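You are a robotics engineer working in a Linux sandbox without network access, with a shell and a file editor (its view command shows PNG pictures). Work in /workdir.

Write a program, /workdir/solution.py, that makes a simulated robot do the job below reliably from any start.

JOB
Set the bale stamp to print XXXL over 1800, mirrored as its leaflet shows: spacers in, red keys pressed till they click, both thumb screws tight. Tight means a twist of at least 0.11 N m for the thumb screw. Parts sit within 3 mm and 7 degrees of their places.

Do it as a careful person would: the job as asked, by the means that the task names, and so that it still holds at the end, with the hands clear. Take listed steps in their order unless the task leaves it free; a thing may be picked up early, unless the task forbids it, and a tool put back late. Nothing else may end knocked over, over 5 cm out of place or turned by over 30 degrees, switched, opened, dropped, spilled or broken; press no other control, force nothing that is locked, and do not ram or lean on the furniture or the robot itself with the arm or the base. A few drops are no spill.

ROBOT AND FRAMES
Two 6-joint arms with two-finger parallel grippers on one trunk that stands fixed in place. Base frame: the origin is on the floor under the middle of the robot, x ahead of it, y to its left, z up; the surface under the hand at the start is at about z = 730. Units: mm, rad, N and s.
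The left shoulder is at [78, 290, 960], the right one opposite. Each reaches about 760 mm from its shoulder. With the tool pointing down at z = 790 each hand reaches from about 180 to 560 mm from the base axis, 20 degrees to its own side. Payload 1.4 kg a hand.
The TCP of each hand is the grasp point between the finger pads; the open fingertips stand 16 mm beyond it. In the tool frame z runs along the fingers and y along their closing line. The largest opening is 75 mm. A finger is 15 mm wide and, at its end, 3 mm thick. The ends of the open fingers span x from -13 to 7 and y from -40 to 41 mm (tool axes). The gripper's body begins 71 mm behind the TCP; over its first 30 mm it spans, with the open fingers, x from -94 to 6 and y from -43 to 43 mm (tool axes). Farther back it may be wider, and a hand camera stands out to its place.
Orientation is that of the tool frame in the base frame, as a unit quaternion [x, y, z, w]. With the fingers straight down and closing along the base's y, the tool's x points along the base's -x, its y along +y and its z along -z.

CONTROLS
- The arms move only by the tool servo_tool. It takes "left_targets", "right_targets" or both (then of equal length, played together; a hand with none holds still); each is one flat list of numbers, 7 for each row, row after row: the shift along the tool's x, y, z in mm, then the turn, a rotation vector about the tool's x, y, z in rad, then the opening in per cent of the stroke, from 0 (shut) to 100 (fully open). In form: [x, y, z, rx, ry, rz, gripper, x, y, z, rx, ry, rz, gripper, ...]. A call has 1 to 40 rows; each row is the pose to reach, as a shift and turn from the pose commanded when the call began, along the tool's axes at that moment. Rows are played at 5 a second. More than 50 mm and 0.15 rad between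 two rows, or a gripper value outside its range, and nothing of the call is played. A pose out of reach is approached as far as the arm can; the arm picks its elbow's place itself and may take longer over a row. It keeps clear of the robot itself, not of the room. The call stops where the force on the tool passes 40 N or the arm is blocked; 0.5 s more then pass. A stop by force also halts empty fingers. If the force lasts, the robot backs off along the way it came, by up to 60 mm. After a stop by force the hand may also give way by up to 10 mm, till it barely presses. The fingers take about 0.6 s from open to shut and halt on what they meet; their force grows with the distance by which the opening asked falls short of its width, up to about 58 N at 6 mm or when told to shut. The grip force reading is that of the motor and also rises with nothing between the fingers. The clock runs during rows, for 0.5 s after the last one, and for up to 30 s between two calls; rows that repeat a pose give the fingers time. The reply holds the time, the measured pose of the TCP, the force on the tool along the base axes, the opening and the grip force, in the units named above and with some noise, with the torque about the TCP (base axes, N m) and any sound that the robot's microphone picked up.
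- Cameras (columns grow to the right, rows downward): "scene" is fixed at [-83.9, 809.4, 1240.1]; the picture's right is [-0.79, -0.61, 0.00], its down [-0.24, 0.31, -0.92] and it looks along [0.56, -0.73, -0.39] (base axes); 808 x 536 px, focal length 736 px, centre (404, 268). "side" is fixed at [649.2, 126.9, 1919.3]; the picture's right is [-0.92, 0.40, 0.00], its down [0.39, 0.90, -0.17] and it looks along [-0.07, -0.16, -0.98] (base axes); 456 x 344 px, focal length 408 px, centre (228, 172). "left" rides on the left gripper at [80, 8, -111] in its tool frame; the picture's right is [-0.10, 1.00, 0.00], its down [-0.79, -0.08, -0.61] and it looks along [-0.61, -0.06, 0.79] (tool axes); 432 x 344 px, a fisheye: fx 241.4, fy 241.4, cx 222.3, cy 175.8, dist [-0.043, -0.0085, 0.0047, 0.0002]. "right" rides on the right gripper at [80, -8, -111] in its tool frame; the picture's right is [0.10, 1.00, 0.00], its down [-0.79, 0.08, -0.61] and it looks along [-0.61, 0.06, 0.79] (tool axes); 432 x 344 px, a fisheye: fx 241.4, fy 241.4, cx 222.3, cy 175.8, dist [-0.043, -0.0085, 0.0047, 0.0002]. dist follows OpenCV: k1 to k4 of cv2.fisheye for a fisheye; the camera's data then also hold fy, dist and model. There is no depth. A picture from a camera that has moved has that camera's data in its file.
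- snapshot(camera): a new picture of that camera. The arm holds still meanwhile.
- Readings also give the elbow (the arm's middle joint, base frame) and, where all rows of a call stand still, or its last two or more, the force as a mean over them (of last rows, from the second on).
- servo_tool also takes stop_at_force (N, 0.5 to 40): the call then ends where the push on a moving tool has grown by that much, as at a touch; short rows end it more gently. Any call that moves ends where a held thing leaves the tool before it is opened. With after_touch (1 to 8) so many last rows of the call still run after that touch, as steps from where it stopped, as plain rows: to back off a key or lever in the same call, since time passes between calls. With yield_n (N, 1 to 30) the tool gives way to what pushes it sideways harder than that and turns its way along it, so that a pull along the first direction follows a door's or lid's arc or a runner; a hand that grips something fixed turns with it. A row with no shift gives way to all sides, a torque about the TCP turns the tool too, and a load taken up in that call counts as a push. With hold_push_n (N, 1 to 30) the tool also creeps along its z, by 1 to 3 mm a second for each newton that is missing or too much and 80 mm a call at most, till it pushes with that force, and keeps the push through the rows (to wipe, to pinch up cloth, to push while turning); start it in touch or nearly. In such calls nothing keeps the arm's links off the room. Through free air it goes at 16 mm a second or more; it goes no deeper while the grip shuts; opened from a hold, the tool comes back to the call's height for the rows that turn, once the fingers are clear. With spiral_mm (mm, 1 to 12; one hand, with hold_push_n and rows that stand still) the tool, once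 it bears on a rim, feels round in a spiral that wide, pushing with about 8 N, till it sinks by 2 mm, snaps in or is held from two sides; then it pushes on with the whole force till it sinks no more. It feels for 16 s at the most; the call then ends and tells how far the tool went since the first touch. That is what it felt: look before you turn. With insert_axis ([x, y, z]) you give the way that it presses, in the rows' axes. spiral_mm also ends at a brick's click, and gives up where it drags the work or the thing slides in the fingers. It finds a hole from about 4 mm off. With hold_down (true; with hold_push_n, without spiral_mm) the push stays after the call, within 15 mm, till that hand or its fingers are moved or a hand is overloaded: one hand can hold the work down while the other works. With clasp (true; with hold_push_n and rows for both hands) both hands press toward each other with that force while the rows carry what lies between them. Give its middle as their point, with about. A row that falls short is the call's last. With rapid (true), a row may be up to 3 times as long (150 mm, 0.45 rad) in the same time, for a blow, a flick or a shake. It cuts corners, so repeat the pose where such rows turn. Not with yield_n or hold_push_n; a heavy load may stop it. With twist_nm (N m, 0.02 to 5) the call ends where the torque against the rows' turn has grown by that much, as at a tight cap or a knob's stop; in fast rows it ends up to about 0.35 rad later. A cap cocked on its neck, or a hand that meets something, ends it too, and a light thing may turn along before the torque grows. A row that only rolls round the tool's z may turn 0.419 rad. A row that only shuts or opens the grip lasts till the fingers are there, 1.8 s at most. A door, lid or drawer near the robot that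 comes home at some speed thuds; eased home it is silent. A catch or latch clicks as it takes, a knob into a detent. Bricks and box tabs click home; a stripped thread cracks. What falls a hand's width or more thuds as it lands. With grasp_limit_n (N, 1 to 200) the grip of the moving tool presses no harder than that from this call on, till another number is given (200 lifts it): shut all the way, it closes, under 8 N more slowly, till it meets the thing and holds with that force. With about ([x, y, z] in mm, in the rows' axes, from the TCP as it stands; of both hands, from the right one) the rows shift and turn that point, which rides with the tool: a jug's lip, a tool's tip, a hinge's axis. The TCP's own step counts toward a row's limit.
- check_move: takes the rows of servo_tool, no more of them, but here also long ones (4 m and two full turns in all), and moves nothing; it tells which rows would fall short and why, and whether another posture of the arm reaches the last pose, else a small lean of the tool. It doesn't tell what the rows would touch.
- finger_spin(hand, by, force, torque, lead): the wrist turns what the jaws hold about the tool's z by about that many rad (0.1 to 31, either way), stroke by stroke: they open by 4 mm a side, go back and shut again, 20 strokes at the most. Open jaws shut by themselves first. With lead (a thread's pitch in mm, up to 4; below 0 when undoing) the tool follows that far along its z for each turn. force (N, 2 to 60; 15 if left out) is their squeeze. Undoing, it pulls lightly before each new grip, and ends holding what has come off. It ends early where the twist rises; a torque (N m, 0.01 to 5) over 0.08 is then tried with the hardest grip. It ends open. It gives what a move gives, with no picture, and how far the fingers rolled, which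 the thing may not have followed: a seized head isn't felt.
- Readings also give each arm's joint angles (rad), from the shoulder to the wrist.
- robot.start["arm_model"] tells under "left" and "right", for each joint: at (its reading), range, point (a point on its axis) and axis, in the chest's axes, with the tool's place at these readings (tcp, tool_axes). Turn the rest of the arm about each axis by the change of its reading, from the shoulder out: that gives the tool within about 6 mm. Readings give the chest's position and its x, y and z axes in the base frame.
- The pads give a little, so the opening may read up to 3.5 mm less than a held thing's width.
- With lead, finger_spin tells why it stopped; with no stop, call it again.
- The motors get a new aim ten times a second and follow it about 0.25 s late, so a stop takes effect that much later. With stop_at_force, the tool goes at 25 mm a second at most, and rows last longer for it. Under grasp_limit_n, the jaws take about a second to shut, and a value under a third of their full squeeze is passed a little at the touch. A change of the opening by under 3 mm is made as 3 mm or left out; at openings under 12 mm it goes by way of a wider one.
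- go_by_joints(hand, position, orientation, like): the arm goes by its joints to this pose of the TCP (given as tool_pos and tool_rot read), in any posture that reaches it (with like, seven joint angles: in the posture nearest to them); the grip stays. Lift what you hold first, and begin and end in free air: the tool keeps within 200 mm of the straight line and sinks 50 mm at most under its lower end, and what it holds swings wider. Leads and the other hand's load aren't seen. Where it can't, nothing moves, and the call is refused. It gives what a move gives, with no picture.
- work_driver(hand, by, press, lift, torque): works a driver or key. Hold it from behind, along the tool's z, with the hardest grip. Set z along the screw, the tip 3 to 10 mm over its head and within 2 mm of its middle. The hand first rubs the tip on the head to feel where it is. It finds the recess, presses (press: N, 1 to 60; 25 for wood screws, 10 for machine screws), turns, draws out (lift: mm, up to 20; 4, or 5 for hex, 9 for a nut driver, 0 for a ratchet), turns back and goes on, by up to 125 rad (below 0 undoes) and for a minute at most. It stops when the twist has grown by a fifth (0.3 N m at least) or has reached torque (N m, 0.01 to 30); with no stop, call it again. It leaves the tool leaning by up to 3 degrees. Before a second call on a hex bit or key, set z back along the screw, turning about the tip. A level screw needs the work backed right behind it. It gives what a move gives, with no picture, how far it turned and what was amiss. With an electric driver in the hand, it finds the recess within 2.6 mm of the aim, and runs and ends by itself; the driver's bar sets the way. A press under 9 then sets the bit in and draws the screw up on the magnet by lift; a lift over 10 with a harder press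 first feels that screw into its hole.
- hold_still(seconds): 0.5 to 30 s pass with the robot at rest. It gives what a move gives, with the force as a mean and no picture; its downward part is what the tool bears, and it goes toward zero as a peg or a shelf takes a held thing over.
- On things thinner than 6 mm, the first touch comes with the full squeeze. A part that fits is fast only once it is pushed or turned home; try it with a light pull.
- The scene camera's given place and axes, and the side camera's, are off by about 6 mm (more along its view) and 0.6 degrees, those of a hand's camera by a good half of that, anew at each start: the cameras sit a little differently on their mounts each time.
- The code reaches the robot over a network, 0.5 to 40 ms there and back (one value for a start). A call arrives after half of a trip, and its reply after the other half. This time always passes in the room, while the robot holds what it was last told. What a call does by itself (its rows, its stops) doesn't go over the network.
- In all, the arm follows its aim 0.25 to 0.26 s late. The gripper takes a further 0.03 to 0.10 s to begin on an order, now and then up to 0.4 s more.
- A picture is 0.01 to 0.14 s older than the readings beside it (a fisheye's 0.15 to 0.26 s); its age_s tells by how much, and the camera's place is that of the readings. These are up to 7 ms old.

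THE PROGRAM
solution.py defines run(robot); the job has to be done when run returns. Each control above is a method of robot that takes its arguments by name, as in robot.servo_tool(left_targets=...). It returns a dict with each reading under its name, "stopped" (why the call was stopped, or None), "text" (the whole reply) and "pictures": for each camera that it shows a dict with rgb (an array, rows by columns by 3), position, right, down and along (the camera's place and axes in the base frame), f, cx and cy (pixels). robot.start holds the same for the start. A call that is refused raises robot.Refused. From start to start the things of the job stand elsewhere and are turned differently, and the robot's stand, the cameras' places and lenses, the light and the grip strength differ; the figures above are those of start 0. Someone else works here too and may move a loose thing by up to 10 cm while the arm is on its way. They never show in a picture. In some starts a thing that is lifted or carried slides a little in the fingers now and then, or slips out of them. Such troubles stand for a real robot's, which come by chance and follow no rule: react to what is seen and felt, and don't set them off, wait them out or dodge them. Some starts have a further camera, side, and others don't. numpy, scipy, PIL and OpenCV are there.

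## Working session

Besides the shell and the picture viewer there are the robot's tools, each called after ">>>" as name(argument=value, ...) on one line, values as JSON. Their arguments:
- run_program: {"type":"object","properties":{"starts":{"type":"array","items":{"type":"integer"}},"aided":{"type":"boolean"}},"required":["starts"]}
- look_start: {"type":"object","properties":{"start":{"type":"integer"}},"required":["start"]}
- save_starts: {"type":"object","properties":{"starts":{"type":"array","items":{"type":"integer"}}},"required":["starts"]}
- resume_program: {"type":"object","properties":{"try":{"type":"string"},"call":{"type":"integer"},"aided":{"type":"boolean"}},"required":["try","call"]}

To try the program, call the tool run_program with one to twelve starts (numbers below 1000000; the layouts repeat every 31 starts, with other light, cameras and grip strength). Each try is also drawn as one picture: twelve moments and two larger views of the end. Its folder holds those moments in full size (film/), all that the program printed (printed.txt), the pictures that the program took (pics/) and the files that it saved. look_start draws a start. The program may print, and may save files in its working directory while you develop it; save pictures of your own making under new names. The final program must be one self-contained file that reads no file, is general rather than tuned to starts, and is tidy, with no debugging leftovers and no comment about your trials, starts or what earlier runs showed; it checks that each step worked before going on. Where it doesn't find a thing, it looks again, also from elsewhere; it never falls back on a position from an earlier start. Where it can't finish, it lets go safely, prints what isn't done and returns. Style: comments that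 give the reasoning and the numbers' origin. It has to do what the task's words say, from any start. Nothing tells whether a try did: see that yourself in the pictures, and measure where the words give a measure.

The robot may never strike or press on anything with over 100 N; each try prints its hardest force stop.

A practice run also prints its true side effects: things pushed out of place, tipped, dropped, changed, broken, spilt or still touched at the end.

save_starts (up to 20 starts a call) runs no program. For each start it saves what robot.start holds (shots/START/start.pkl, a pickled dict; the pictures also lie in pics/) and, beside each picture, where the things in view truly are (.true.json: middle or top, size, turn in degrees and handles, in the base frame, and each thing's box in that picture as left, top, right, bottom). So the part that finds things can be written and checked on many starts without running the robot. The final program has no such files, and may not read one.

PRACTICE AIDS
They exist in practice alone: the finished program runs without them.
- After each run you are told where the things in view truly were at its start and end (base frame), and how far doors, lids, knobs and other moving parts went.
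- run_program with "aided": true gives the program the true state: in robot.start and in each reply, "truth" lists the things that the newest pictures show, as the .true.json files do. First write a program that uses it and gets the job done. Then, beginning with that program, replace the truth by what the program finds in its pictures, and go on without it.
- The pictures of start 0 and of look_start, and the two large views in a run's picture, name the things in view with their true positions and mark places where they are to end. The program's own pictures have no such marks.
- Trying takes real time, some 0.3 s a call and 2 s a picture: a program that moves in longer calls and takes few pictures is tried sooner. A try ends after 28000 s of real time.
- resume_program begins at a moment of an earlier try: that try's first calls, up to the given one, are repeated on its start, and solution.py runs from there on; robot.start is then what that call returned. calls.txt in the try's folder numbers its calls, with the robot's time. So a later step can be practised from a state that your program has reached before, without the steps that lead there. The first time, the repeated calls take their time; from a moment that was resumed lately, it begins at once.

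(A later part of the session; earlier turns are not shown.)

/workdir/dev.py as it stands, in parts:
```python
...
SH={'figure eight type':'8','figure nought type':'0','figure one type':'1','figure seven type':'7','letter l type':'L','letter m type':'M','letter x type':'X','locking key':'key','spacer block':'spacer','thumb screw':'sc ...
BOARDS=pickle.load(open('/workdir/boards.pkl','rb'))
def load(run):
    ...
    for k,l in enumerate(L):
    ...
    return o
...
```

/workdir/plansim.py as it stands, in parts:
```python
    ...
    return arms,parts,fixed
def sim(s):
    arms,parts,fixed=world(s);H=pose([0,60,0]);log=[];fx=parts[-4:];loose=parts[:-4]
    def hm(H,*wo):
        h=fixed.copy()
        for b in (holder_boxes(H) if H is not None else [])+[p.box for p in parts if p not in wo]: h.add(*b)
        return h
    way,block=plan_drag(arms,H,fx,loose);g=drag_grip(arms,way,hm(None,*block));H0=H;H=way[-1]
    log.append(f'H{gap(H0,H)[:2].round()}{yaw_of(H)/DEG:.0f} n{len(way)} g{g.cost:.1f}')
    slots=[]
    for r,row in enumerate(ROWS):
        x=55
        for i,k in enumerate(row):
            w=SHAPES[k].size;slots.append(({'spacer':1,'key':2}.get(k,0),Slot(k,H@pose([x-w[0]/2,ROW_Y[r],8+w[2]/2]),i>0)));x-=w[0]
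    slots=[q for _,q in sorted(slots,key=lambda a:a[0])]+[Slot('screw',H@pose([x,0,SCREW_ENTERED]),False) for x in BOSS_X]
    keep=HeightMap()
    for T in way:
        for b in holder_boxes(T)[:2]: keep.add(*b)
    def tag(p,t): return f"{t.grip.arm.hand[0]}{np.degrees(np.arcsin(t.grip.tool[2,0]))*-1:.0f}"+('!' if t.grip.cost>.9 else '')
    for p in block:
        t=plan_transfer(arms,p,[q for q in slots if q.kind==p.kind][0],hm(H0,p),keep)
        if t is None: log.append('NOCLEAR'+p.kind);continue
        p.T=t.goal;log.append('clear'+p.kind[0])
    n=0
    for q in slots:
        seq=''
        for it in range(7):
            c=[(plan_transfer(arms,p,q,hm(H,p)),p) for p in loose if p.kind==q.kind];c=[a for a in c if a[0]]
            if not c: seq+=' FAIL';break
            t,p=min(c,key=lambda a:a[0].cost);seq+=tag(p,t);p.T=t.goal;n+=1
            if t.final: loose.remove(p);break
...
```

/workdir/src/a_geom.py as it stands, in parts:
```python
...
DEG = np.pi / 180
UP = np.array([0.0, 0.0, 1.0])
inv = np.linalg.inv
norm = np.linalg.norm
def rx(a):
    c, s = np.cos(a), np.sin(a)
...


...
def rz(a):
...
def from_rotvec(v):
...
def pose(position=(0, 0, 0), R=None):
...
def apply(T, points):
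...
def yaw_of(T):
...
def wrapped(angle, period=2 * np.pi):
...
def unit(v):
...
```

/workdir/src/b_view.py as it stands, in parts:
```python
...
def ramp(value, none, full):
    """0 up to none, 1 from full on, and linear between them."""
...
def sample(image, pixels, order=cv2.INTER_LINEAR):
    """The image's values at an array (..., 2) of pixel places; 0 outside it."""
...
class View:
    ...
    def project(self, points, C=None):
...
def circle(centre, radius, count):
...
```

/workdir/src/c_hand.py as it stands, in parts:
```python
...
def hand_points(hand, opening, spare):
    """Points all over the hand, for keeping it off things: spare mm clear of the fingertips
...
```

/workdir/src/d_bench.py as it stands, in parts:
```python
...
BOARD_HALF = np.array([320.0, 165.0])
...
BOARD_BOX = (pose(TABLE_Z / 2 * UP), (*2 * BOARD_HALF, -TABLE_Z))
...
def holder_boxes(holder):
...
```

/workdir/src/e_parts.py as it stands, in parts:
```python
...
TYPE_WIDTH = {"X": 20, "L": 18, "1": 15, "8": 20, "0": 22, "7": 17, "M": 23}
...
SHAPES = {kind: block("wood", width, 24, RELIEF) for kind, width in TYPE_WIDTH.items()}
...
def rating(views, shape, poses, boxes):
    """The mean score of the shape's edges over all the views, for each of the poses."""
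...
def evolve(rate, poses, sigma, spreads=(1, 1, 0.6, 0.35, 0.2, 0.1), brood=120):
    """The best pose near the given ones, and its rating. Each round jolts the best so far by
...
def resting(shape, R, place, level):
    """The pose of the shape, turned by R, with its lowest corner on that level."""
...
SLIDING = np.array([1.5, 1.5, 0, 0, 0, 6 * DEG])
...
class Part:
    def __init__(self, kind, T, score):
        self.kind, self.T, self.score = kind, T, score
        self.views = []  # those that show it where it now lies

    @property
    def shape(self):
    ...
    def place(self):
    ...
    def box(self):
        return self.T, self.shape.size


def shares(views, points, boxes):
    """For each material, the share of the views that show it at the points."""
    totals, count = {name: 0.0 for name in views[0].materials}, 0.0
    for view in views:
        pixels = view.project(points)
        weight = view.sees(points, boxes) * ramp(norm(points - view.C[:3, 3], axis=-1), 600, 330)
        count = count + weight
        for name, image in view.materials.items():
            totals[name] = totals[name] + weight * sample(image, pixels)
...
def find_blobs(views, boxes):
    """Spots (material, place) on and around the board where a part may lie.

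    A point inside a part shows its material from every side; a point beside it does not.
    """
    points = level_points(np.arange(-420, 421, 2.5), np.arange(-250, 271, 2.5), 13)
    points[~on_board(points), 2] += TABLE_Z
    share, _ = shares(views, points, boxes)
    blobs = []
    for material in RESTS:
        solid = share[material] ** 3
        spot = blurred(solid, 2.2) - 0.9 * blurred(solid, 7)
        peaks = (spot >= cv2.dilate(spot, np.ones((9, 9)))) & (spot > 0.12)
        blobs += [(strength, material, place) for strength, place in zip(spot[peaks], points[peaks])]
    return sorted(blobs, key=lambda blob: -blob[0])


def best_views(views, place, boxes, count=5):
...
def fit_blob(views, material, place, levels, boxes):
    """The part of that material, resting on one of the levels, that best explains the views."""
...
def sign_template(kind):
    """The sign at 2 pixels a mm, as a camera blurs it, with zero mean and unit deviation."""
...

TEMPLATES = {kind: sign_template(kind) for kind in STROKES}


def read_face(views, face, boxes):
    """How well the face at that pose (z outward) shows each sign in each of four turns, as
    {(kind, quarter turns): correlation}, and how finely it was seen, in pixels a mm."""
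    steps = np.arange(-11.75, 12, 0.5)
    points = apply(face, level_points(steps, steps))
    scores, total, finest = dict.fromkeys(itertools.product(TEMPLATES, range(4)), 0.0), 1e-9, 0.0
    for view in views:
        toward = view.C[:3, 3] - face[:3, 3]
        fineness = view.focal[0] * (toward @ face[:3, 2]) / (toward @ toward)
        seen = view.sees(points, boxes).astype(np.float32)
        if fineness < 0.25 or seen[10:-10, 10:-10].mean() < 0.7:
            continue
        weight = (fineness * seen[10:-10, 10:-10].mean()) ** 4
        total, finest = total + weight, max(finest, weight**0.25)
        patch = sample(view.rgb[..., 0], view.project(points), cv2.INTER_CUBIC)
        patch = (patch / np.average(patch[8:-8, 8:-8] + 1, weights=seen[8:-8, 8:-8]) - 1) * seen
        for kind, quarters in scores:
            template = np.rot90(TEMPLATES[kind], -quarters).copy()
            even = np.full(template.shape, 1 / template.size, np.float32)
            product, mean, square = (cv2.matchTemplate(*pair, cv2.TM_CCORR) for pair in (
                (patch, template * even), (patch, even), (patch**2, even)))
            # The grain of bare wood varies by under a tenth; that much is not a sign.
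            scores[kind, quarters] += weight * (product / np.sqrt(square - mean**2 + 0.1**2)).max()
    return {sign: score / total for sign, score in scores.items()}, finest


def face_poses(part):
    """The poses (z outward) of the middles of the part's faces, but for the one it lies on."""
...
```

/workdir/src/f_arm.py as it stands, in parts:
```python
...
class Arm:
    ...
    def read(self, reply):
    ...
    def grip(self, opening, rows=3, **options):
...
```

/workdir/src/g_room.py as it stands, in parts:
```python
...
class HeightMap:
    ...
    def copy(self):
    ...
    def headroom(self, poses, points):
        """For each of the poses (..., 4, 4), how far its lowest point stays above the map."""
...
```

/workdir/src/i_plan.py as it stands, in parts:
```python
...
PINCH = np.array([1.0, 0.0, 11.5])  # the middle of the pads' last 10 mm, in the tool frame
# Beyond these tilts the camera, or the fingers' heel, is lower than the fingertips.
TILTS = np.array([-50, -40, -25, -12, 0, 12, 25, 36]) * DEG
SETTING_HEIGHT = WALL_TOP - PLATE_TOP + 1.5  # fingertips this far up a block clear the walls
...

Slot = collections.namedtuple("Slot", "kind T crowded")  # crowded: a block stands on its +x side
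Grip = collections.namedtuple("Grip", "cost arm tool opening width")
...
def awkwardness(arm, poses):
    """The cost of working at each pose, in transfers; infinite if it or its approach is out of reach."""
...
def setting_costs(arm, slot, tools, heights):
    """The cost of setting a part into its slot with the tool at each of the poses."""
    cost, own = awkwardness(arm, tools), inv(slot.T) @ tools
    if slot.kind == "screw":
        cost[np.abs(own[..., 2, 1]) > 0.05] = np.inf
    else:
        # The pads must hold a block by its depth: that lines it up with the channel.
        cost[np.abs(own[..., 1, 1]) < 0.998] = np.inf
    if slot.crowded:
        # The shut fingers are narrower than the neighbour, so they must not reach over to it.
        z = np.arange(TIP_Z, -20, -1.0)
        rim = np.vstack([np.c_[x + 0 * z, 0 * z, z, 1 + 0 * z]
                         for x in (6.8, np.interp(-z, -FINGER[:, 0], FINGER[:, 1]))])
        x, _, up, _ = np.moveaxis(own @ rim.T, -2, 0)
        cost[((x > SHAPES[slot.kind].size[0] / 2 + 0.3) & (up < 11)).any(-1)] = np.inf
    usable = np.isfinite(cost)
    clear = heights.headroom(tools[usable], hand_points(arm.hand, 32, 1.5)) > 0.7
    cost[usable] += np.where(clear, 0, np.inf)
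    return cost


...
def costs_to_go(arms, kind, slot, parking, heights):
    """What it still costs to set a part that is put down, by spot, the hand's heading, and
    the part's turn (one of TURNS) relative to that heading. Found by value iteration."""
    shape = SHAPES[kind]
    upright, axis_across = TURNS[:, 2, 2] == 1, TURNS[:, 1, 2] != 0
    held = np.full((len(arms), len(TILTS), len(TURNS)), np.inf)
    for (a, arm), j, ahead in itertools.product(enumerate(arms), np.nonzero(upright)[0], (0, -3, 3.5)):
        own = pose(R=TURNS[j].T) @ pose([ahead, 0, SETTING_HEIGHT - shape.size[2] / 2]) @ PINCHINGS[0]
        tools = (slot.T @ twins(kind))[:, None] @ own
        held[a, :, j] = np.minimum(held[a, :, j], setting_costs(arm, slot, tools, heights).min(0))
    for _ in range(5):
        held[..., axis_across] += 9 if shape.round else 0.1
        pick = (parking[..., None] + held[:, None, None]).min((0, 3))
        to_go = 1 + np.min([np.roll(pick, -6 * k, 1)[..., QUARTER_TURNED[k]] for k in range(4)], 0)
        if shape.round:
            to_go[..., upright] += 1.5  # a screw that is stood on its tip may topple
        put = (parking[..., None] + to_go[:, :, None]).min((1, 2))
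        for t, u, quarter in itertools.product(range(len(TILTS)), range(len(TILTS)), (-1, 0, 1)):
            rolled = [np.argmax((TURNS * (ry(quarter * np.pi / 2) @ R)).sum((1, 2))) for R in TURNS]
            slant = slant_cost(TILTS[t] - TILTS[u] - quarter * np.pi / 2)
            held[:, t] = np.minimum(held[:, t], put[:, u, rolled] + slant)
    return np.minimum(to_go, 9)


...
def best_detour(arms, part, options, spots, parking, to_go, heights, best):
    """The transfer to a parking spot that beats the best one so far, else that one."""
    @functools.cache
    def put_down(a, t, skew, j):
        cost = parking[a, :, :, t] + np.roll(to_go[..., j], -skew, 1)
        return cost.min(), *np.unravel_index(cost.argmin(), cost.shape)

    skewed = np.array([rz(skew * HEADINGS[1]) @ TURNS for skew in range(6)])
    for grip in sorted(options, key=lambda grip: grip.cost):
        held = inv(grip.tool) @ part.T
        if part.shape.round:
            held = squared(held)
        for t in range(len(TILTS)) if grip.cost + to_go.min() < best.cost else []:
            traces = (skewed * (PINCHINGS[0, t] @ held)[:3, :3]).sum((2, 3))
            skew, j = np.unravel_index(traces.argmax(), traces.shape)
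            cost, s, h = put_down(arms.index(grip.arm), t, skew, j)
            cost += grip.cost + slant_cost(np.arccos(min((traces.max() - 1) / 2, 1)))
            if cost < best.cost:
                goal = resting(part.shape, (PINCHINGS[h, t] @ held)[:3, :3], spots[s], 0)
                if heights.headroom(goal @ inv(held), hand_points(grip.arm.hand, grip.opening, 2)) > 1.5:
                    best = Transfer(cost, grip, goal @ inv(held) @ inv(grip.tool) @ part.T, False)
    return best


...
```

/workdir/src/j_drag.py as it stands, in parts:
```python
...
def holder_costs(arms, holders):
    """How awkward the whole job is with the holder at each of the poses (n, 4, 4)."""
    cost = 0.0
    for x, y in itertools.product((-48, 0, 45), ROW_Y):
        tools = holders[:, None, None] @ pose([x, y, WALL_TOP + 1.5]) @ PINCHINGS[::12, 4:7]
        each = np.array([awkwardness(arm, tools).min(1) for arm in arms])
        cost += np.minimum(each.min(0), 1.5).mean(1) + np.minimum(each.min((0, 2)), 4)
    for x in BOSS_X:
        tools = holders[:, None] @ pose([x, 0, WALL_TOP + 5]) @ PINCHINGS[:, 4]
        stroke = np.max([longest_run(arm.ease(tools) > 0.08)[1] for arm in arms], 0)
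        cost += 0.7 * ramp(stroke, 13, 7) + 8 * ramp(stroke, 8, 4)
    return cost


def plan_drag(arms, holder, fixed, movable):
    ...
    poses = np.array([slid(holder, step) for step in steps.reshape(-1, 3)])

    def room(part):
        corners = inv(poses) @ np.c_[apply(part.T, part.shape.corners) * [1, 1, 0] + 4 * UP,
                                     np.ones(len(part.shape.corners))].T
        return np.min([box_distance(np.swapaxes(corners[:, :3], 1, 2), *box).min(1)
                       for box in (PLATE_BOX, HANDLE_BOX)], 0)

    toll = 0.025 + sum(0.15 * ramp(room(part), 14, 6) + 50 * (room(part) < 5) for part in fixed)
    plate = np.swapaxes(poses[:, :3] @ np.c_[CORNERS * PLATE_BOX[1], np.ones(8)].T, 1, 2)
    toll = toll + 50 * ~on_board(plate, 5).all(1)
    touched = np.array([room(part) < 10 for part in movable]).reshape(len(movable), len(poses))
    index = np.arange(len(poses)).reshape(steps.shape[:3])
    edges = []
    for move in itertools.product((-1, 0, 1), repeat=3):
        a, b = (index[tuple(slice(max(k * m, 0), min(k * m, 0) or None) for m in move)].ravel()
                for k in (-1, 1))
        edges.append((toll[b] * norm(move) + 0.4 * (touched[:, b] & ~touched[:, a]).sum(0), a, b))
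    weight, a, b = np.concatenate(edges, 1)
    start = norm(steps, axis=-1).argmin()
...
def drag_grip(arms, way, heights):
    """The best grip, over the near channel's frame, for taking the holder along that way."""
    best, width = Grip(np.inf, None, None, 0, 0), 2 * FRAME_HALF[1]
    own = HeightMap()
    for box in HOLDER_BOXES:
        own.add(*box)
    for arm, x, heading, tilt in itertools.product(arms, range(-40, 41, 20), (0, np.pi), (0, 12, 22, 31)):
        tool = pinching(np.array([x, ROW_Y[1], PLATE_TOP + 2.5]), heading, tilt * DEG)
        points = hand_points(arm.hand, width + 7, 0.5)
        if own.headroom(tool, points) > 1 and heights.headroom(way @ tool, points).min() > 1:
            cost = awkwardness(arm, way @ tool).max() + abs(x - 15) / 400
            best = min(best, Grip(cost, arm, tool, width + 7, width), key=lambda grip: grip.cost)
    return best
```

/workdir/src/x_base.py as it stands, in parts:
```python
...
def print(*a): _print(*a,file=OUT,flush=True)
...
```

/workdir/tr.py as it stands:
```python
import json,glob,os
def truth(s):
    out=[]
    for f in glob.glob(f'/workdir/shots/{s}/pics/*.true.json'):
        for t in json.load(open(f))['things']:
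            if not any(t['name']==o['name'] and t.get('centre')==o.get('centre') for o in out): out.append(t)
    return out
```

```bash
cd /workdir && ls runs/010_start12; grep -n "def main" -A22 runs/010_start12/*.py | cut -c1-260 | head -40; cut -c1-170 runs/010_start12/out.txt | sed -n '8,60p'
```

```text
calls.txt
film
film.png
log.pkl
out.txt
pics
printed.txt
solution.py
791:def main(robot):
792-    arms=setup(robot,('left',));A=arms['left']
793-    x=55
794-    for name,near,w in(('one',(476,273),15),('eight',(274,80),20),('nought',(334,71),22),('nought',(372,374),22),('spacer',(321,126),16),('key',(279,-63),14)):
795-        P=find(name,near);z=pick(A,P,[yaw(P),yaw(P)+np.pi]);x-=w
796-        key=name=='key'
797-        G=lambda dx,h:S.H@tool_pose([x+w/2+dx,-28,8+z+h],np.pi*0)
798-        dx=-1 if key else -3
799-        go(A,G(dx,0));say('off',A.settle(G(dx,16)));look(A,'above');say('off',A.settle(G(dx,14)));look(A,'above')
800-        say(name,'in',A.land(G(dx,3),21*UP));rep(A,'in');look(A,'in')
801-        if not key:A.move(G(4,1));rep(A,'slid')
802-        A.grip(32);A.move(G(0,35));look(A,'after')
803-    A.grip(0,5)
804-    K=lambda h:S.H@tool_pose([x+7,-28,h+16.5],0)
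805-    A.settle(K(45));look(A,'press')
806-    for h in range(40,0,-4):
807-        A.play([A.joints_for(K(h))-A.lag]*3);rep(A,'press%d'%h);say(1e3*(A.q-A.joints_for(K(h))))
808-    look(A,'pressed');A.move(K(60));A.synchronise();A.grip(75);look(A,'after')
809-    P=find('screw',(221,90));z=pick(A,P,[60*DEG],up=29)
810-    G=lambda h:S.H@tool_pose([-86,0,z+h],60*DEG)
811-    go(A,G(0));say('off',A.settle(G(24)));look(A,'above');say('off',A.settle(G(22)));look(A,'above')
812-    say('in',A.land(G(12),21*UP));rep(A,'in');look(A,'in');A.move(G(4));rep(A,'in');look(A,'in')
813-    for k in range(4):
look 7 survey [ 1.08  0.04 -0.28] 0.65 0.66 [-0.25 59.38  0.13]
[ 11.43   3.18  -1.62   2.25  -6.05   1.09  -2.76 -13.27   2.05   1.95 -23.7   23.05   4.45  -0.58   1.07  -0.9    2.42   4.06   5.21   1.77   3.41] [-1.08  2.27  3.87  0
letter x type [ -68. -156.   12.] 27 [20.0, 22.0, 24.0] 0
letter x type [-289.   62.   12.] -114 [20.0, 22.0, 24.0] 0
letter x type [-300.  -79.   12.] -142 [20.0, 22.0, 24.0] 0
letter l type [-26. 143.  12.] -32 [18.0, 22.0, 24.0] 0
spacer block [ -44. -114.   10.] 165 [16.0, 22.0, 21.0] 0
figure one type [-173.   91.   12.] -66 [15.0, 22.0, 24.0] 0
figure eight type [  20. -111.   12.] -167 [20.0, 22.0, 24.0] 0
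figure nought type [-274.  -13.   12.] -177 [22.0, 22.0, 24.0] 0
figure nought type [ 29. -51.  12.] 129 [22.0, 22.0, 24.0] 0
spacer block [-26. -64.  10.] 91 [16.0, 22.0, 21.0] 0
locking key [209.  69.  11.] -69 [14.0, 22.0, 22.0] 0
locking key [ 163. -106.   11.] 100 [14.0, 22.0, 22.0] 0
thumb screw [169. 141.  11.] 152 [25.0, 25.0, 22.0] 0
thumb screw [  10. -164.   11.] 14 [25.0, 25.0, 22.0] 0
small square tray [490. -65.   1.] 0 [110.0, 100.0, 22.0] 0
figure seven type [-126. -115.   12.] 5 [17.0, 22.0, 24.0] 0
letter m type [-64. -50.  12.] -5 [23.0, 22.0, 24.0] 0
stamp type holder [39. 60.  9.] 0 [278.0, 100.0, 18.0] 0
blue work board [0. 0. 2.] 0 [640.0, 330.0, 24.0] 0
spare label bundle [ 378. -100.    2.] 6 [28.0, 45.0, 24.0] 0
off [-0.34  0.81 -0.37]
look 8 pre [-0.12 -1.43  0.19] 0.54 0.76 [-0.45 60.59  0.12]
off [0.67 0.32 0.39]
grip l 48.4 at [-172.14   29.88   27.52] F [-0.7, 0.1, 2.1] M [0.07, 0.04, 0.02] w 20.8 53.8 
look 9 held [-0.09  1.88 -1.57] 0.68 0.75 [-0.18 60.94  0.2 ]
off [-0.22 -0.07  0.04]
look 10 above [ 1.73 -0.57  0.09] 0.52 0.81 [-0.86 60.21  0.05]
off [ 0.61 -0.7   0.06]
look 11 above [ 0.43 -0.46 -0.07] 0.62 0.64 [-0.75 60.43  0.02]
one in [ 0.3  -0.36  0.35]
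in l 64.5 at [ 44.8  -28.36  38.87] F [0.2, 1.5, 1.4] M [0.03, -0.01, 0.03] w 20.8 54.1 
look 12 in [ 0.49 -0.22 -0.22] 0.31 0.80 [-0.77 60.02  0.01]
slid l 65.7 at [ 47.93 -28.71  38.07] F [-1.6, 2.4, 0.7] M [0.0, -0.02, -0.02] w 20.8 54.2 
look 13 after [ 0.71  0.46 -2.17] 0.61 0.69 [-0.61 60.38  0.08]
off [ 0.46  0.74 -0.36]
look 14 pre [ 0.49 -0.61  0.17] 0.39 0.89 [-0.56 59.24  0.32]
off [ 0.23 -1.24  0.29]
grip l 78.7 at [  19.55 -171.34   27.63] F [-0.7, -0.3, 2.6] M [0.04, -0.01, 0.03] w 21.0 53.8 
look 15 held [ 3.06  2.07 -0.51] 0.41 0.89 [-1.35 59.82  0.16]
off [-0.66 -0.5   0.49]
look 16 above [-0.02 -0.96 -0.71] 0.59 0.58 [-0.47 60.45  0.06]
off [ 0.16 -0.2   0.1 ]
look 17 above [ 0.26 -0.5  -0.06] 0.52 0.80 [-0.51 60.38  0.06]
eight in [ 0.11  0.29 -0.91]
in l 91.6 at [ 27.11 -27.72  37.71] F [-1.6, 0.7, 1.0] M [0.04, 0.01, 0.02] w 21.0 54.4 
look 18 in [ 0.37 -0.29  0.12] 0.57 0.58 [-0.5 60.5 -0. ]
slid l 92.8 at [ 30.99 -28.73  38.6 ] F [-1.7, 2.7, 1.3] M [-0.04, 0.0, -0.04] w 21.0 54.3 
look 19 after [ 0.05  1.24 -1.31] 0.46 0.82 [-0.76 60.32 -0.01]
off [ 0.05 -0.9   0.02]
look 20 pre [-0.83  0.33  0.87] 0.36 0.82 [-0.35 59.2   0.12]
off [-0.16  1.32 -0.87]
```

```bash
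cd /workdir && grep -E "^(in|slid|press[0-9]*|grip) | in \[" runs/010_start12/out.txt | cut -c1-150 | sed -n '9,42p' | grep -v look
```

```text
slid l 92.8 at [ 30.99 -28.73  38.6 ] F [-1.7, 2.7, 1.3] M [-0.04, 0.0, -0.04] w 21.0 54.3 
grip l 110.4 at [  29.91 -109.79   27.08] F [-0.3, 0.0, 0.9] M [0.04, 0.0, 0.04] w 20.8 54.0 
nought in [ 1.06  0.91 -0.02]
in l 128.2 at [  7.06 -27.09  38.06] F [-0.2, -0.3, 1.1] M [0.01, 0.0, 0.0] w 20.8 53.9 
slid l 129.5 at [  9.91 -27.81  37.62] F [-2.0, 1.6, 1.3] M [-0.05, -0.03, -0.02] w 20.8 54.0 
grip l 149.4 at [-273.68  -72.66   27.31] F [-0.9, -0.9, 1.1] M [0.0, 0.02, 0.05] w 20.8 53.6 
nought in [ 0.21  0.31 -0.58]
in l 169.3 at [-15.79 -27.69  37.73] F [0.0, 0.1, 0.5] M [0.02, -0.01, -0.01] w 20.8 54.0 
slid l 170.5 at [-11.27 -28.02  37.77] F [-1.0, 1.9, 1.0] M [0.01, -0.01, 0.0] w 20.8 53.9 
grip l 186.7 at [ -24.79 -124.68   27.86] F [1.2, 0.1, 4.3] M [0.04, 0.02, -0.04] w 21.0 53.4 
spacer in [0.45 0.06 0.03]
in l 202.9 at [-34.55 -27.94  38.89] F [-0.2, 0.1, 0.9] M [0.02, -0.02, -0.02] w 21.0 53.7 
slid l 204.3 at [-31.82 -28.21  38.63] F [-0.2, 1.8, 0.6] M [-0.03, 0.0, -0.01] w 21.0 54.0 
grip l 220.6 at [ 164.64 -165.43   29.02] F [0.1, -0.2, 2.2] M [-0.01, 0.0, -0.01] w 20.8 54.0 
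key in [-0.23 -0.2   1.57]
in l 236.7 at [-48.23 -28.2   41.59] F [-0.7, -0.6, 6.4] M [-0.05, -0.01, 0.07] w 20.8 53.6 
press40 l 246.8 at [-47.15 -27.94  55.64] F [-1.5, 0.9, 1.4] M [0.01, -0.02, 0.01] w 0.0 41.3 
press36 l 247.9 at [-47.03 -27.7   52.85] F [-0.4, 0.6, 0.6] M [0.03, 0.02, 0.02] w 0.0 41.9 
press32 l 249.0 at [-47.62 -28.79  47.81] F [0.6, 0.7, 3.3] M [-0.04, 0.03, -0.01] w 0.0 41.5 
press28 l 250.2 at [-47.52 -28.73  47.49] F [-1.1, -0.1, 8.8] M [-0.03, 0.04, -0.03] w 0.0 41.1 
press24 l 251.3 at [-47.7  -28.93  46.94] F [-0.8, -1.4, 13.6] M [-0.05, 0.06, -0.05] w 0.0 42.2 
press20 l 252.4 at [-48.09 -28.6   45.12] F [-1.8, -2.1, 20.9] M [-0.05, 0.06, -0.02] w 0.0 41.5 {'heard': 'snap'}
press16 l 253.6 at [-48.53 -29.6   43.85] F [-2.9, -2.7, 27.5] M [-0.07, 0.03, -0.02] w 0.0 41.8 
press12 l 254.7 at [-50.19 -31.84  40.29] F [-4.1, -2.8, 30.2] M [-0.11, 0.04, 0.0] w 0.0 42.3 
press8 l 255.8 at [-49.84 -32.42  38.45] F [-3.6, -3.9, 32.4] M [-0.16, -0.01, -0.03] w 0.0 41.9 
press4 l 257.0 at [-50.43 -32.33  38.33] F [-2.4, -4.3, 39.3] M [-0.17, 0.07, -0.01] w 0.0 41.0 
grip l 273.1 at [  10.84 -223.32   28.38] F [-0.5, 0.5, 2.3] M [0.0, -0.04, 0.02] w 23.2 53.6 
in [-0.45 -0.62  2.25]
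in l 286.8 at [-86.44  -0.62  42.63] F [0.8, -0.7, 8.0] M [0.07, 0.02, 0.02] w 23.2 53.6 
```

```bash
cd /workdir && python - <<'E'
s=open('src/i_plan.py').read()
a=s.index("    if slot.crowded:");b=s.index("    usable = np.isfinite(cost)\n    clear = heights.headroom(tools[usable], hand_points(arm.hand, 32")
s=s[:a]+s[b:]
s=s.replace('"kind T crowded")  # crowded: a block stands on its +x side','"kind T")')
s=s.replace("[-50, -40, -25, -12, 0, 12, 25, 36]","[-36, -25, -12, 0, 12, 25, 38, 50]").replace("the camera, or the fingers' heel,","the fingers' heel, or the camera,")
s=s.replace("goal @ inv(held) @ inv(grip.tool) @ part.T, False","goal @ inv(held) @ inv(grip.tool) @ part.T, False")
s=s.replace("""        held[..., axis_across] += 9 if shape.round else 0.1
        pick = (parking[..., None] + held[:, None, None]).min((0, 3))""","""        pick = (parking[..., None] + held[:, None, None]).min((0, 3)) + 9 * shape.round * axis_across""")
open('src/i_plan.py','w').write(s)
s=open('src/j_drag.py').read()
s=s.replace("PINCHINGS[::12, 4:7]","PINCHINGS[::12, 3:6]").replace("PINCHINGS[:, 4]","PINCHINGS[:, 3]").replace("(0, 12, 22, 31)","(0, 12, 25, 38, 48)")
s=s.replace("cost += np.minimum(each.min(0), 1.5).mean(1) + np.minimum(each.min((0, 2)), 4)","cost += np.clip(each.min((0, 2)), 0.1, 2).mean(1) + 3 * np.isinf(each).all((0, 2, 3))").replace("each = np.array([awkwardness(arm, tools).min(1) for arm in arms])","each = np.array([awkwardness(arm, tools) for arm in arms])")
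s=s.replace("toll = 0.025 + sum","toll = 0.1 + sum").replace("0.7 * ramp(stroke, 13, 7) + 8 * ramp(stroke, 8, 4)","0.4 * ramp(stroke, 12, 7) + 8 * ramp(stroke, 8, 4)")
open('src/j_drag.py','w').write(s)
s=open('plansim.py').read()
s=s.replace(",i>0)))",")))").replace("SCREW_ENTERED]),False)","SCREW_ENTERED]))").replace("p.T=t.goal;","p.T=settle(p,t);")
s=s.replace("def sim(s):","""def settle(p,t):
    if t.final: return t.goal
    R=t.goal[:3,:3];a=R[:,np.abs(R[2]).argmax()];a=a*np.sign(a[2]);c=np.cross(a,UP)
    return resting(p.shape,from_rotvec(unit(c)*np.arcsin(norm(c)))@R,t.goal[:3,3],0)
def sim(s):""")
open('plansim.py','w').write(s)
E
python plansim.py $(seq 0 12) 44 14 15 > /tmp/a & python plansim.py $(seq 16 30) > /tmp/b; wait; cat /tmp/a /tmp/b | sed -E 's/ [A-Za-z0-9]+:[lr]-?[0-9]+( |$)/ /g; s/ [A-Za-z0-9]+:[lr]-?[0-9]+( |$)/ /g'
```

```text
0 17 H[  70. -100.]-20 n11 g0.1 clear8 cleark L:l-12 0:l-25l0 sp:r38l50l0 sc:r12
1 21 H[ 70. -60.]20 n9 g0.1 clears cleark X:l0r0 X:l0r0 L:r38r0 1:l25r0 8:r0r-36r0 0:l0r0 ke:r0 
2 16 H[  0. -60.]-25 n7 g0.0 clearX clears L:l0 0:l0 sp:r0l0 ke:r12l0 
3 19 H[-20. -30.]-5 n4 g0.0 L:l0 8:l38r50l0 sp:l12 ke:r0l0 ke:l0r50l0 
4 22 H[0. 0.]0 n1 g0.0 X:l-25!l-36l12 8:l-25r50l0 sp:r0l0 ke:r-12l0 ke:r0r-36l0 
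5 16 H[-10. -10.]-5 n2 g0.0 X:l-25l0 0:l0 sp:r12l0 sc:l25
6 22 H[110. -10.]5 n12 g0.0 L:l38r50r12 1:l50r-12 8:l38r0 0:l25r0 0:l38r0 sp:l0r0 ke:r-12r0 
7 18 H[  90. -120.]10 n14 g0.2 clears X:l0r-12 X:l0r-12 L:l0l25 1:l50r-12 sp:l25 sc:r25 
8 21 H[ 110. -100.]10 n12 g0.2 clear0 clears cleark clears X:l25r-12 X:l38r-12 X:l-25r-12 L:l25r-12 8:l0r0 0:l0r0 sp:l50r0 sc:r-12
9 21 H[ 110. -100.]10 n12 g0.2 clear0 cleark X:l0r25 L:l25r25 1:l12r-12 8:l0r-12 sp:l25r0 sp:r50l50r0 sc:r-12
10 17 H[-40. -10.]-10 n5 g0.0 X:l38l0 8:l-25l0 sp:r25l0 sc:r-12
11 20 H[  80. -120.]-25 n13 g0.1 clearX clear1 clear8 cleark X:l25l0 0:l25l0 0:l-25l0 sp:r38l0 sp:r50l0 ke:r0l25 
12 14 H[-10.   0.]0 n2 g0.0 L:l0 0:l0 ke:l-25 
16 20 H[ 90. -70.]25 n10 g0.1 clear0 X:l0r0 X:l0r0 0:r0 ke:r38r0 ke:r50l50l12 sc:r38l-36
17 22 H[  0. -10.]0 n2 g0.0 L:l-25l0 8:l-25!l-36l0 sp:l-25r50l0 ke:l-12l0 ke:r-25r50l0 
18 18 H[-30. -10.]-15 n4 g0.0 X:l38l0 0:l0 0:l-25l0 ke:r12l0 sc:r38r-36
19 18 H[  0. -60.]-25 n7 g0.0 clearX clearL clears X:l0l-36l0 0:l0 ke:r0l0 ke:r0l0 
20 18 H[-10. -20.]10 n3 g0.0 X:l0r-12 X:l0r-12 L:l0r-12 1:l0r0 sp:l25 sc:r-12 
21 27 H[ 60. -70.]20 n10 g0.1 clears X:l0r0 X:l25r0 X:l38r0 L:l0r0 8:l-25r0 0:l0l-36r0 0:l50l50r0 sp:l50!r50r0 ke:r38!l50l12 
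22 18 H[ 90. -40.]15 n10 g0.0 clearX L:l38r0 1:l0r0 0:l50r0 ke:r38r0 
23 19 H[ 60. -80.]-10 n9 g0.1 clear0 X:l50l-36l25 1:l0l50r0 0:l38l0 ke:r12 
24 17 H[-20. -30.]-5 n4 g0.0 L:l0 0:l0 sp:r0l0 ke:r38l50l0 
25 17 H[-10.   0.]0 n2 g0.0 X:l-25!l-36l0 L:l-36l0 0:l0 ke:l0 
26 21 H[ 70. -90.]-10 n11 g0.1 clears L:l0l25 1:l0l12 8:r12r-36r0 sp:l0l50l0 ke:l38l0 
27 18 H[-10. -20.]10 n3 g0.0 L:l25 1:l0r0 sp:l25 sp:r-12l50r0 ke:l25l12 
28 18 H[0. 0.]0 n1 g0.0 X:l-25r50r12 8:l0r0 sp:r0 sc:r50!l50
29 16 H[ 10. -40.]-15 n5 g0.0 X:l-25r12 X:l-25l-12 0:l0 ke:l25 
30 16 H[-10. -40.]-15 n5 g0.0 cleark L:l12 0:l0 sp:l25l0 sp:r25l0 sc:r25
166.5806963443756Traceback (most recent call last):
  File "/workdir/plansim.py", line 58, in <module>
    for s in sys.argv[1:]: sim(int(s))
                           ~~~^^^^^^^^
  File "/workdir/plansim.py", line 29, in sim
    way,block=plan_drag(arms,H,fx,loose);g=drag_grip(arms,way,hm(None,*block));H0=H;H=way[-1]
              ~~~~~~~~~^^^^^^^^^^^^^^^^^
  File "/workdir/src/j_drag.py", line 55, in plan_drag
    edges.append((toll[b] * norm(move) + 0.4 * (touched[:, b] & ~touched[:, a]).sum(0), a, b))
                                                                ^^^^^^^^^^^^^^
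TypeError: ufunc 'invert' not supported for the input types, and the inputs could not be safely coerced to any supported types according to the casting rule ''safe''
```

```bash
cd /workdir && python - <<'E'
s=open('src/j_drag.py').read()
s=s.replace("np.array([room(part) < 10 for part in movable]).reshape","np.array([room(part) < 10 for part in movable], bool).reshape")
s=s.replace("+ 3 * np.isinf(each).all((0, 2, 3))","+ 3 * np.isinf(each).all((0, 2, 3))\n        cost += np.minimum(each.min((2, 3)), 0.6).mean(0)  # if both arms reach, less is passed over")
open('src/j_drag.py','w').write(s)

s=open('src/e_parts.py').read()
s=s.replace("""        self.views = []  # those that show it where it now lies
""","""        self.seat = None  # its number among the SEATS, once it is set
        self.fast = False  # a key that has clicked, or a screw that is tight
        self.doubtful = kind in ("wide", "narrow")  # its sign or the sign's turn is not known yet
""")
s=s.replace("""        return self.T, self.shape.size

""","""        return self.T, self.shape.size

    @property
    def foot(self):
        return apply(self.T, self.shape.corners)[:, 2].min()

    def refitted(self, views, boxes, sigma=SLIDING):
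        \"\"\"The pose near its own that best fits the views, and that pose's rating.\"\"\"
        return evolve(lambda poses: rating(views, self.shape, poses, boxes), self.T[None], sigma)

""")
s=s.replace('''"""Spots (material, place) on''','''"""Spots (strength, material, place) on''')
s=s.replace("(spot > 0.12)","(spot > (0.25 if material == \"slate\" else 0.15))")
s=s.replace('''TEMPLATES = {kind: sign_template(kind) for kind in STROKES}
''','''# By sign and quarter turn; turns that look the same are left out.
TEMPLATES = {(kind, quarters): np.rot90(sign_template(kind), -quarters).copy()
             for kind in STROKES for quarters in range({"0": 1, "8": 2, "X": 2}.get(kind, 4))}
''')
s=s.replace("dict.fromkeys(itertools.product(TEMPLATES, range(4)), 0.0)","dict.fromkeys(TEMPLATES, 0.0)")
s=s.replace("""        for kind, quarters in scores:
            template = np.rot90(TEMPLATES[kind], -quarters).copy()
""","""        for sign, template in TEMPLATES.items():
""").replace("scores[kind, quarters] += weight","scores[sign] += weight")
s+='''

def read_sign(part, views, boxes):
    """Gives a stand-in its kind and true pose if one of its faces clearly shows a sign.

    Otherwise returns its faces, each as (fineness of the best view, best correlation, pose).
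    """
    faces, signs = [], []
    for face in face_poses(part):
        scores, fineness = read_face(views, face, boxes)
        faces.append((fineness, max(scores.values()), face))
        signs += [(score, kind, face[:3, :3] @ rz(quarters * np.pi / 2))
                  for (kind, quarters), score in scores.items() if fineness > 0.5]
    signs.sort(key=lambda sign: -sign[0])
    # True signs correlate by 0.8 or more, bare faces by under 0.65. As a 1 is much like a
    # piece of an L or M, and an X like a turned X, the block's width has a say too.
    if not signs or signs[0][0] < 0.7:
        return faces
    rivals = []
    for score, kind, R in signs[:3]:
        T, fit = Part(kind, resting(SHAPES[kind], R, part.place, part.foot), 0).refitted(views, boxes)
        rivals.append((score + 1.5 * fit, kind, T, fit))
    rivals.sort(key=lambda rival: -rival[0])
    if rivals[0][0] - rivals[1][0] < 0.08:
        return faces
    _, part.kind, part.T, part.score = rivals[0]
    part.doubtful = part.kind == "0"
    return []


def ring_stretch(view, T):
    """By how many mm the ring on a nought at the pose T is longer along its y than its x.

    The block is square, and only this (some 0.13 mm) tells upright from turned."""
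    ways, radii = circle((0, 0, 0), 1, 48), np.arange(3.5, 9.6, 0.1)
    for _ in range(3):
        pixels = view.project(apply(T, ways[:, None] * radii[:, None] + 11 * UP))
        red = sample(view.rgb[..., 0], pixels, cv2.INTER_CUBIC)
        wood = np.minimum(red[:, :25].max(1), red[:, -25:].max(1))
        ink = np.maximum((0.3 * red.min(1) + 0.7 * wood)[:, None] - red, 1e-6)
        radius = ink @ radii / ink.sum(1)
        T = T @ pose(2 * radius @ ways / len(ways))
    return 8 * np.mean(radius * (ways[:, 1] ** 2 - ways[:, 0] ** 2))


def off_board(place):
    """The way from the board's nearest point to the place; zero on the board."""
    return np.r_[place[:2] - np.clip(place[:2], -BOARD_HALF, BOARD_HALF), 0]


def likeliest_top(part):
    """A plain block's pose, with its z out of the face that is most likely its top.

    One that lies beside the board has toppled off it, so its top points away from the board.
    """
    away = unit(off_board(part.place))
    poses = [part.T @ pose(R=rx(k * np.pi / 2)) for k in range(4)]
    T = max(poses, key=lambda T: T[:3, 2] @ (away + 0.7 * UP))
    return resting(part.shape, T[:3, :3], part.place, part.foot)


'''
open('src/e_parts.py','w').write(s)
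E
cat > t22.py <<'E'
from dev import *
for s in map(int,sys.argv[1:]):
    V=load(f'013_start{s}');boxes=[BOARD_BOX,(inv(BOARDS[s])@pose([0,0,823]),(344,860,63))]+holder_boxes(pose([0,60,0]));G={}
    for v in V[12:]:
        t,p=v.l['target']
        if SH[t['name']] in TYPE_WIDTH and any(norm(np.array(u['centre'])-t['centre'])<3 for u in v.l['truth']): G.setdefault(tuple(p),[]).append(v)
    bad=[]
    for p,cs in G.items():
        p=np.array(p);t=cs[0].l['target'][0];k=SH[t['name']];vs=best_views(V[:12],p,boxes)+(cs if t['tilt']>20 else [])
        P=fit_blob(vs,'wood',p,[0 if p[2]>6 else -10],boxes);R=[read_face(vs,f,boxes) for f in face_poses(P)];f=read_sign(P,vs,boxes)
        if t['tilt']>20:
            a=off_board(p);print(s,k,t['tilt'],'->',P.kind,P.place-p,'top.away %.2f dist %.0f'%(P.T[:3,2]@unit(a),norm(a)),' '.join('%s%.2f/%.1f'%(max(r,key=r.get)[0],max(r.values()),q) for r,q in R))
        elif P.kind!=k or abs(wrapped(yaw_of(P.T)-t['yaw']*DEG+yaw_of(BOARDS[s]),{'0':.5,'8':1,'X':1}.get(k,2)*np.pi))>.1: bad.append((k,P.kind))
    print(s,'upright unread',bad)
E
python t22.py 21 17 18 > /tmp/a & python t22.py 28 16 23 15 6 > /tmp/b; wait; cat /tmp/a /tmp/b
```

```text
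21 0 90 -> wide [-0.03 -0.43  0.  ] top.away 0.00 dist 36 M0.31/1.0 L0.46/0.4 00.74/0.5 10.53/0.8 L0.49/0.8
21 8 90 -> 8 [-0.39  0.    0.  ] top.away 0.98 dist 21 80.87/0.6 80.51/0.6 80.50/0.8 M0.36/0.8 70.49/0.8
21 X 90 -> X [-1.18  0.83  0.  ] top.away 1.00 dist 20 M0.28/1.0 L0.46/0.7 X0.00/0.0 X0.90/0.7 70.39/0.8
21 0 180 -> wide [-0.39 -0.12 -1.  ] top.away 0.00 dist 30 M0.29/0.9 L0.44/0.7 L0.44/0.8 L0.43/0.7 70.34/0.7
21 upright unread [('X', 'wide'), ('L', 'narrow'), ('X', 'narrow'), ('1', 'stand'), ('7', 'narrow')]
17 L 90 -> L [-0.69  0.14  0.  ] top.away 1.00 dist 31 M0.34/0.8 80.50/0.8 L0.46/0.8 L0.88/0.8 L0.45/0.7
17 8 90 -> wide [0.78 0.23 1.  ] top.away 0.00 dist 30 M0.31/0.9 10.44/0.4 10.53/0.8 L0.52/0.7 X0.00/0.0
17 upright unread []
18 0 90 -> 0 [-0.2   0.36  0.  ] top.away 0.99 dist 21 L0.31/0.9 10.59/0.8 L0.55/0.7 00.84/0.7 10.50/0.7
18 X 90 -> X [-0.53  0.75  0.  ] top.away 0.54 dist 17 L0.30/0.9 L0.50/0.7 L0.62/0.7 X0.85/0.7 10.53/0.8
18 upright unread []
28 X 90 -> wide [-0.69  0.95  0.  ] top.away 0.00 dist 24 M0.26/0.9 X0.00/0.0 L0.46/0.6 10.58/1.0 L0.50/0.5
28 upright unread []
16 upright unread []
23 X 180 -> wide [ 0.05  0.48 -1.  ] top.away 0.00 dist 39 L0.39/1.1 80.45/0.8 80.44/0.7 X0.00/0.0 L0.47/0.7
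23 1 90 -> 1 [-0.99 -0.12  0.  ] top.away 0.96 dist 24 L0.46/0.9 80.61/0.7 80.45/0.7 10.86/0.7 80.49/0.8
23 upright unread []
15 1 90 -> 1 [-0.43  0.27  0.5 ] top.away 1.00 dist 13 X0.00/0.0 L0.49/0.7 70.56/0.7 L0.34/0.8 10.77/0.7
15 upright unread []
6 L 90 -> narrow [ 0.22 -0.6   0.  ] top.away 0.00 dist 19 L0.35/1.1 L0.50/0.7 X0.00/0.0 L0.84/0.4 L0.50/0.7
6 upright unread []
```

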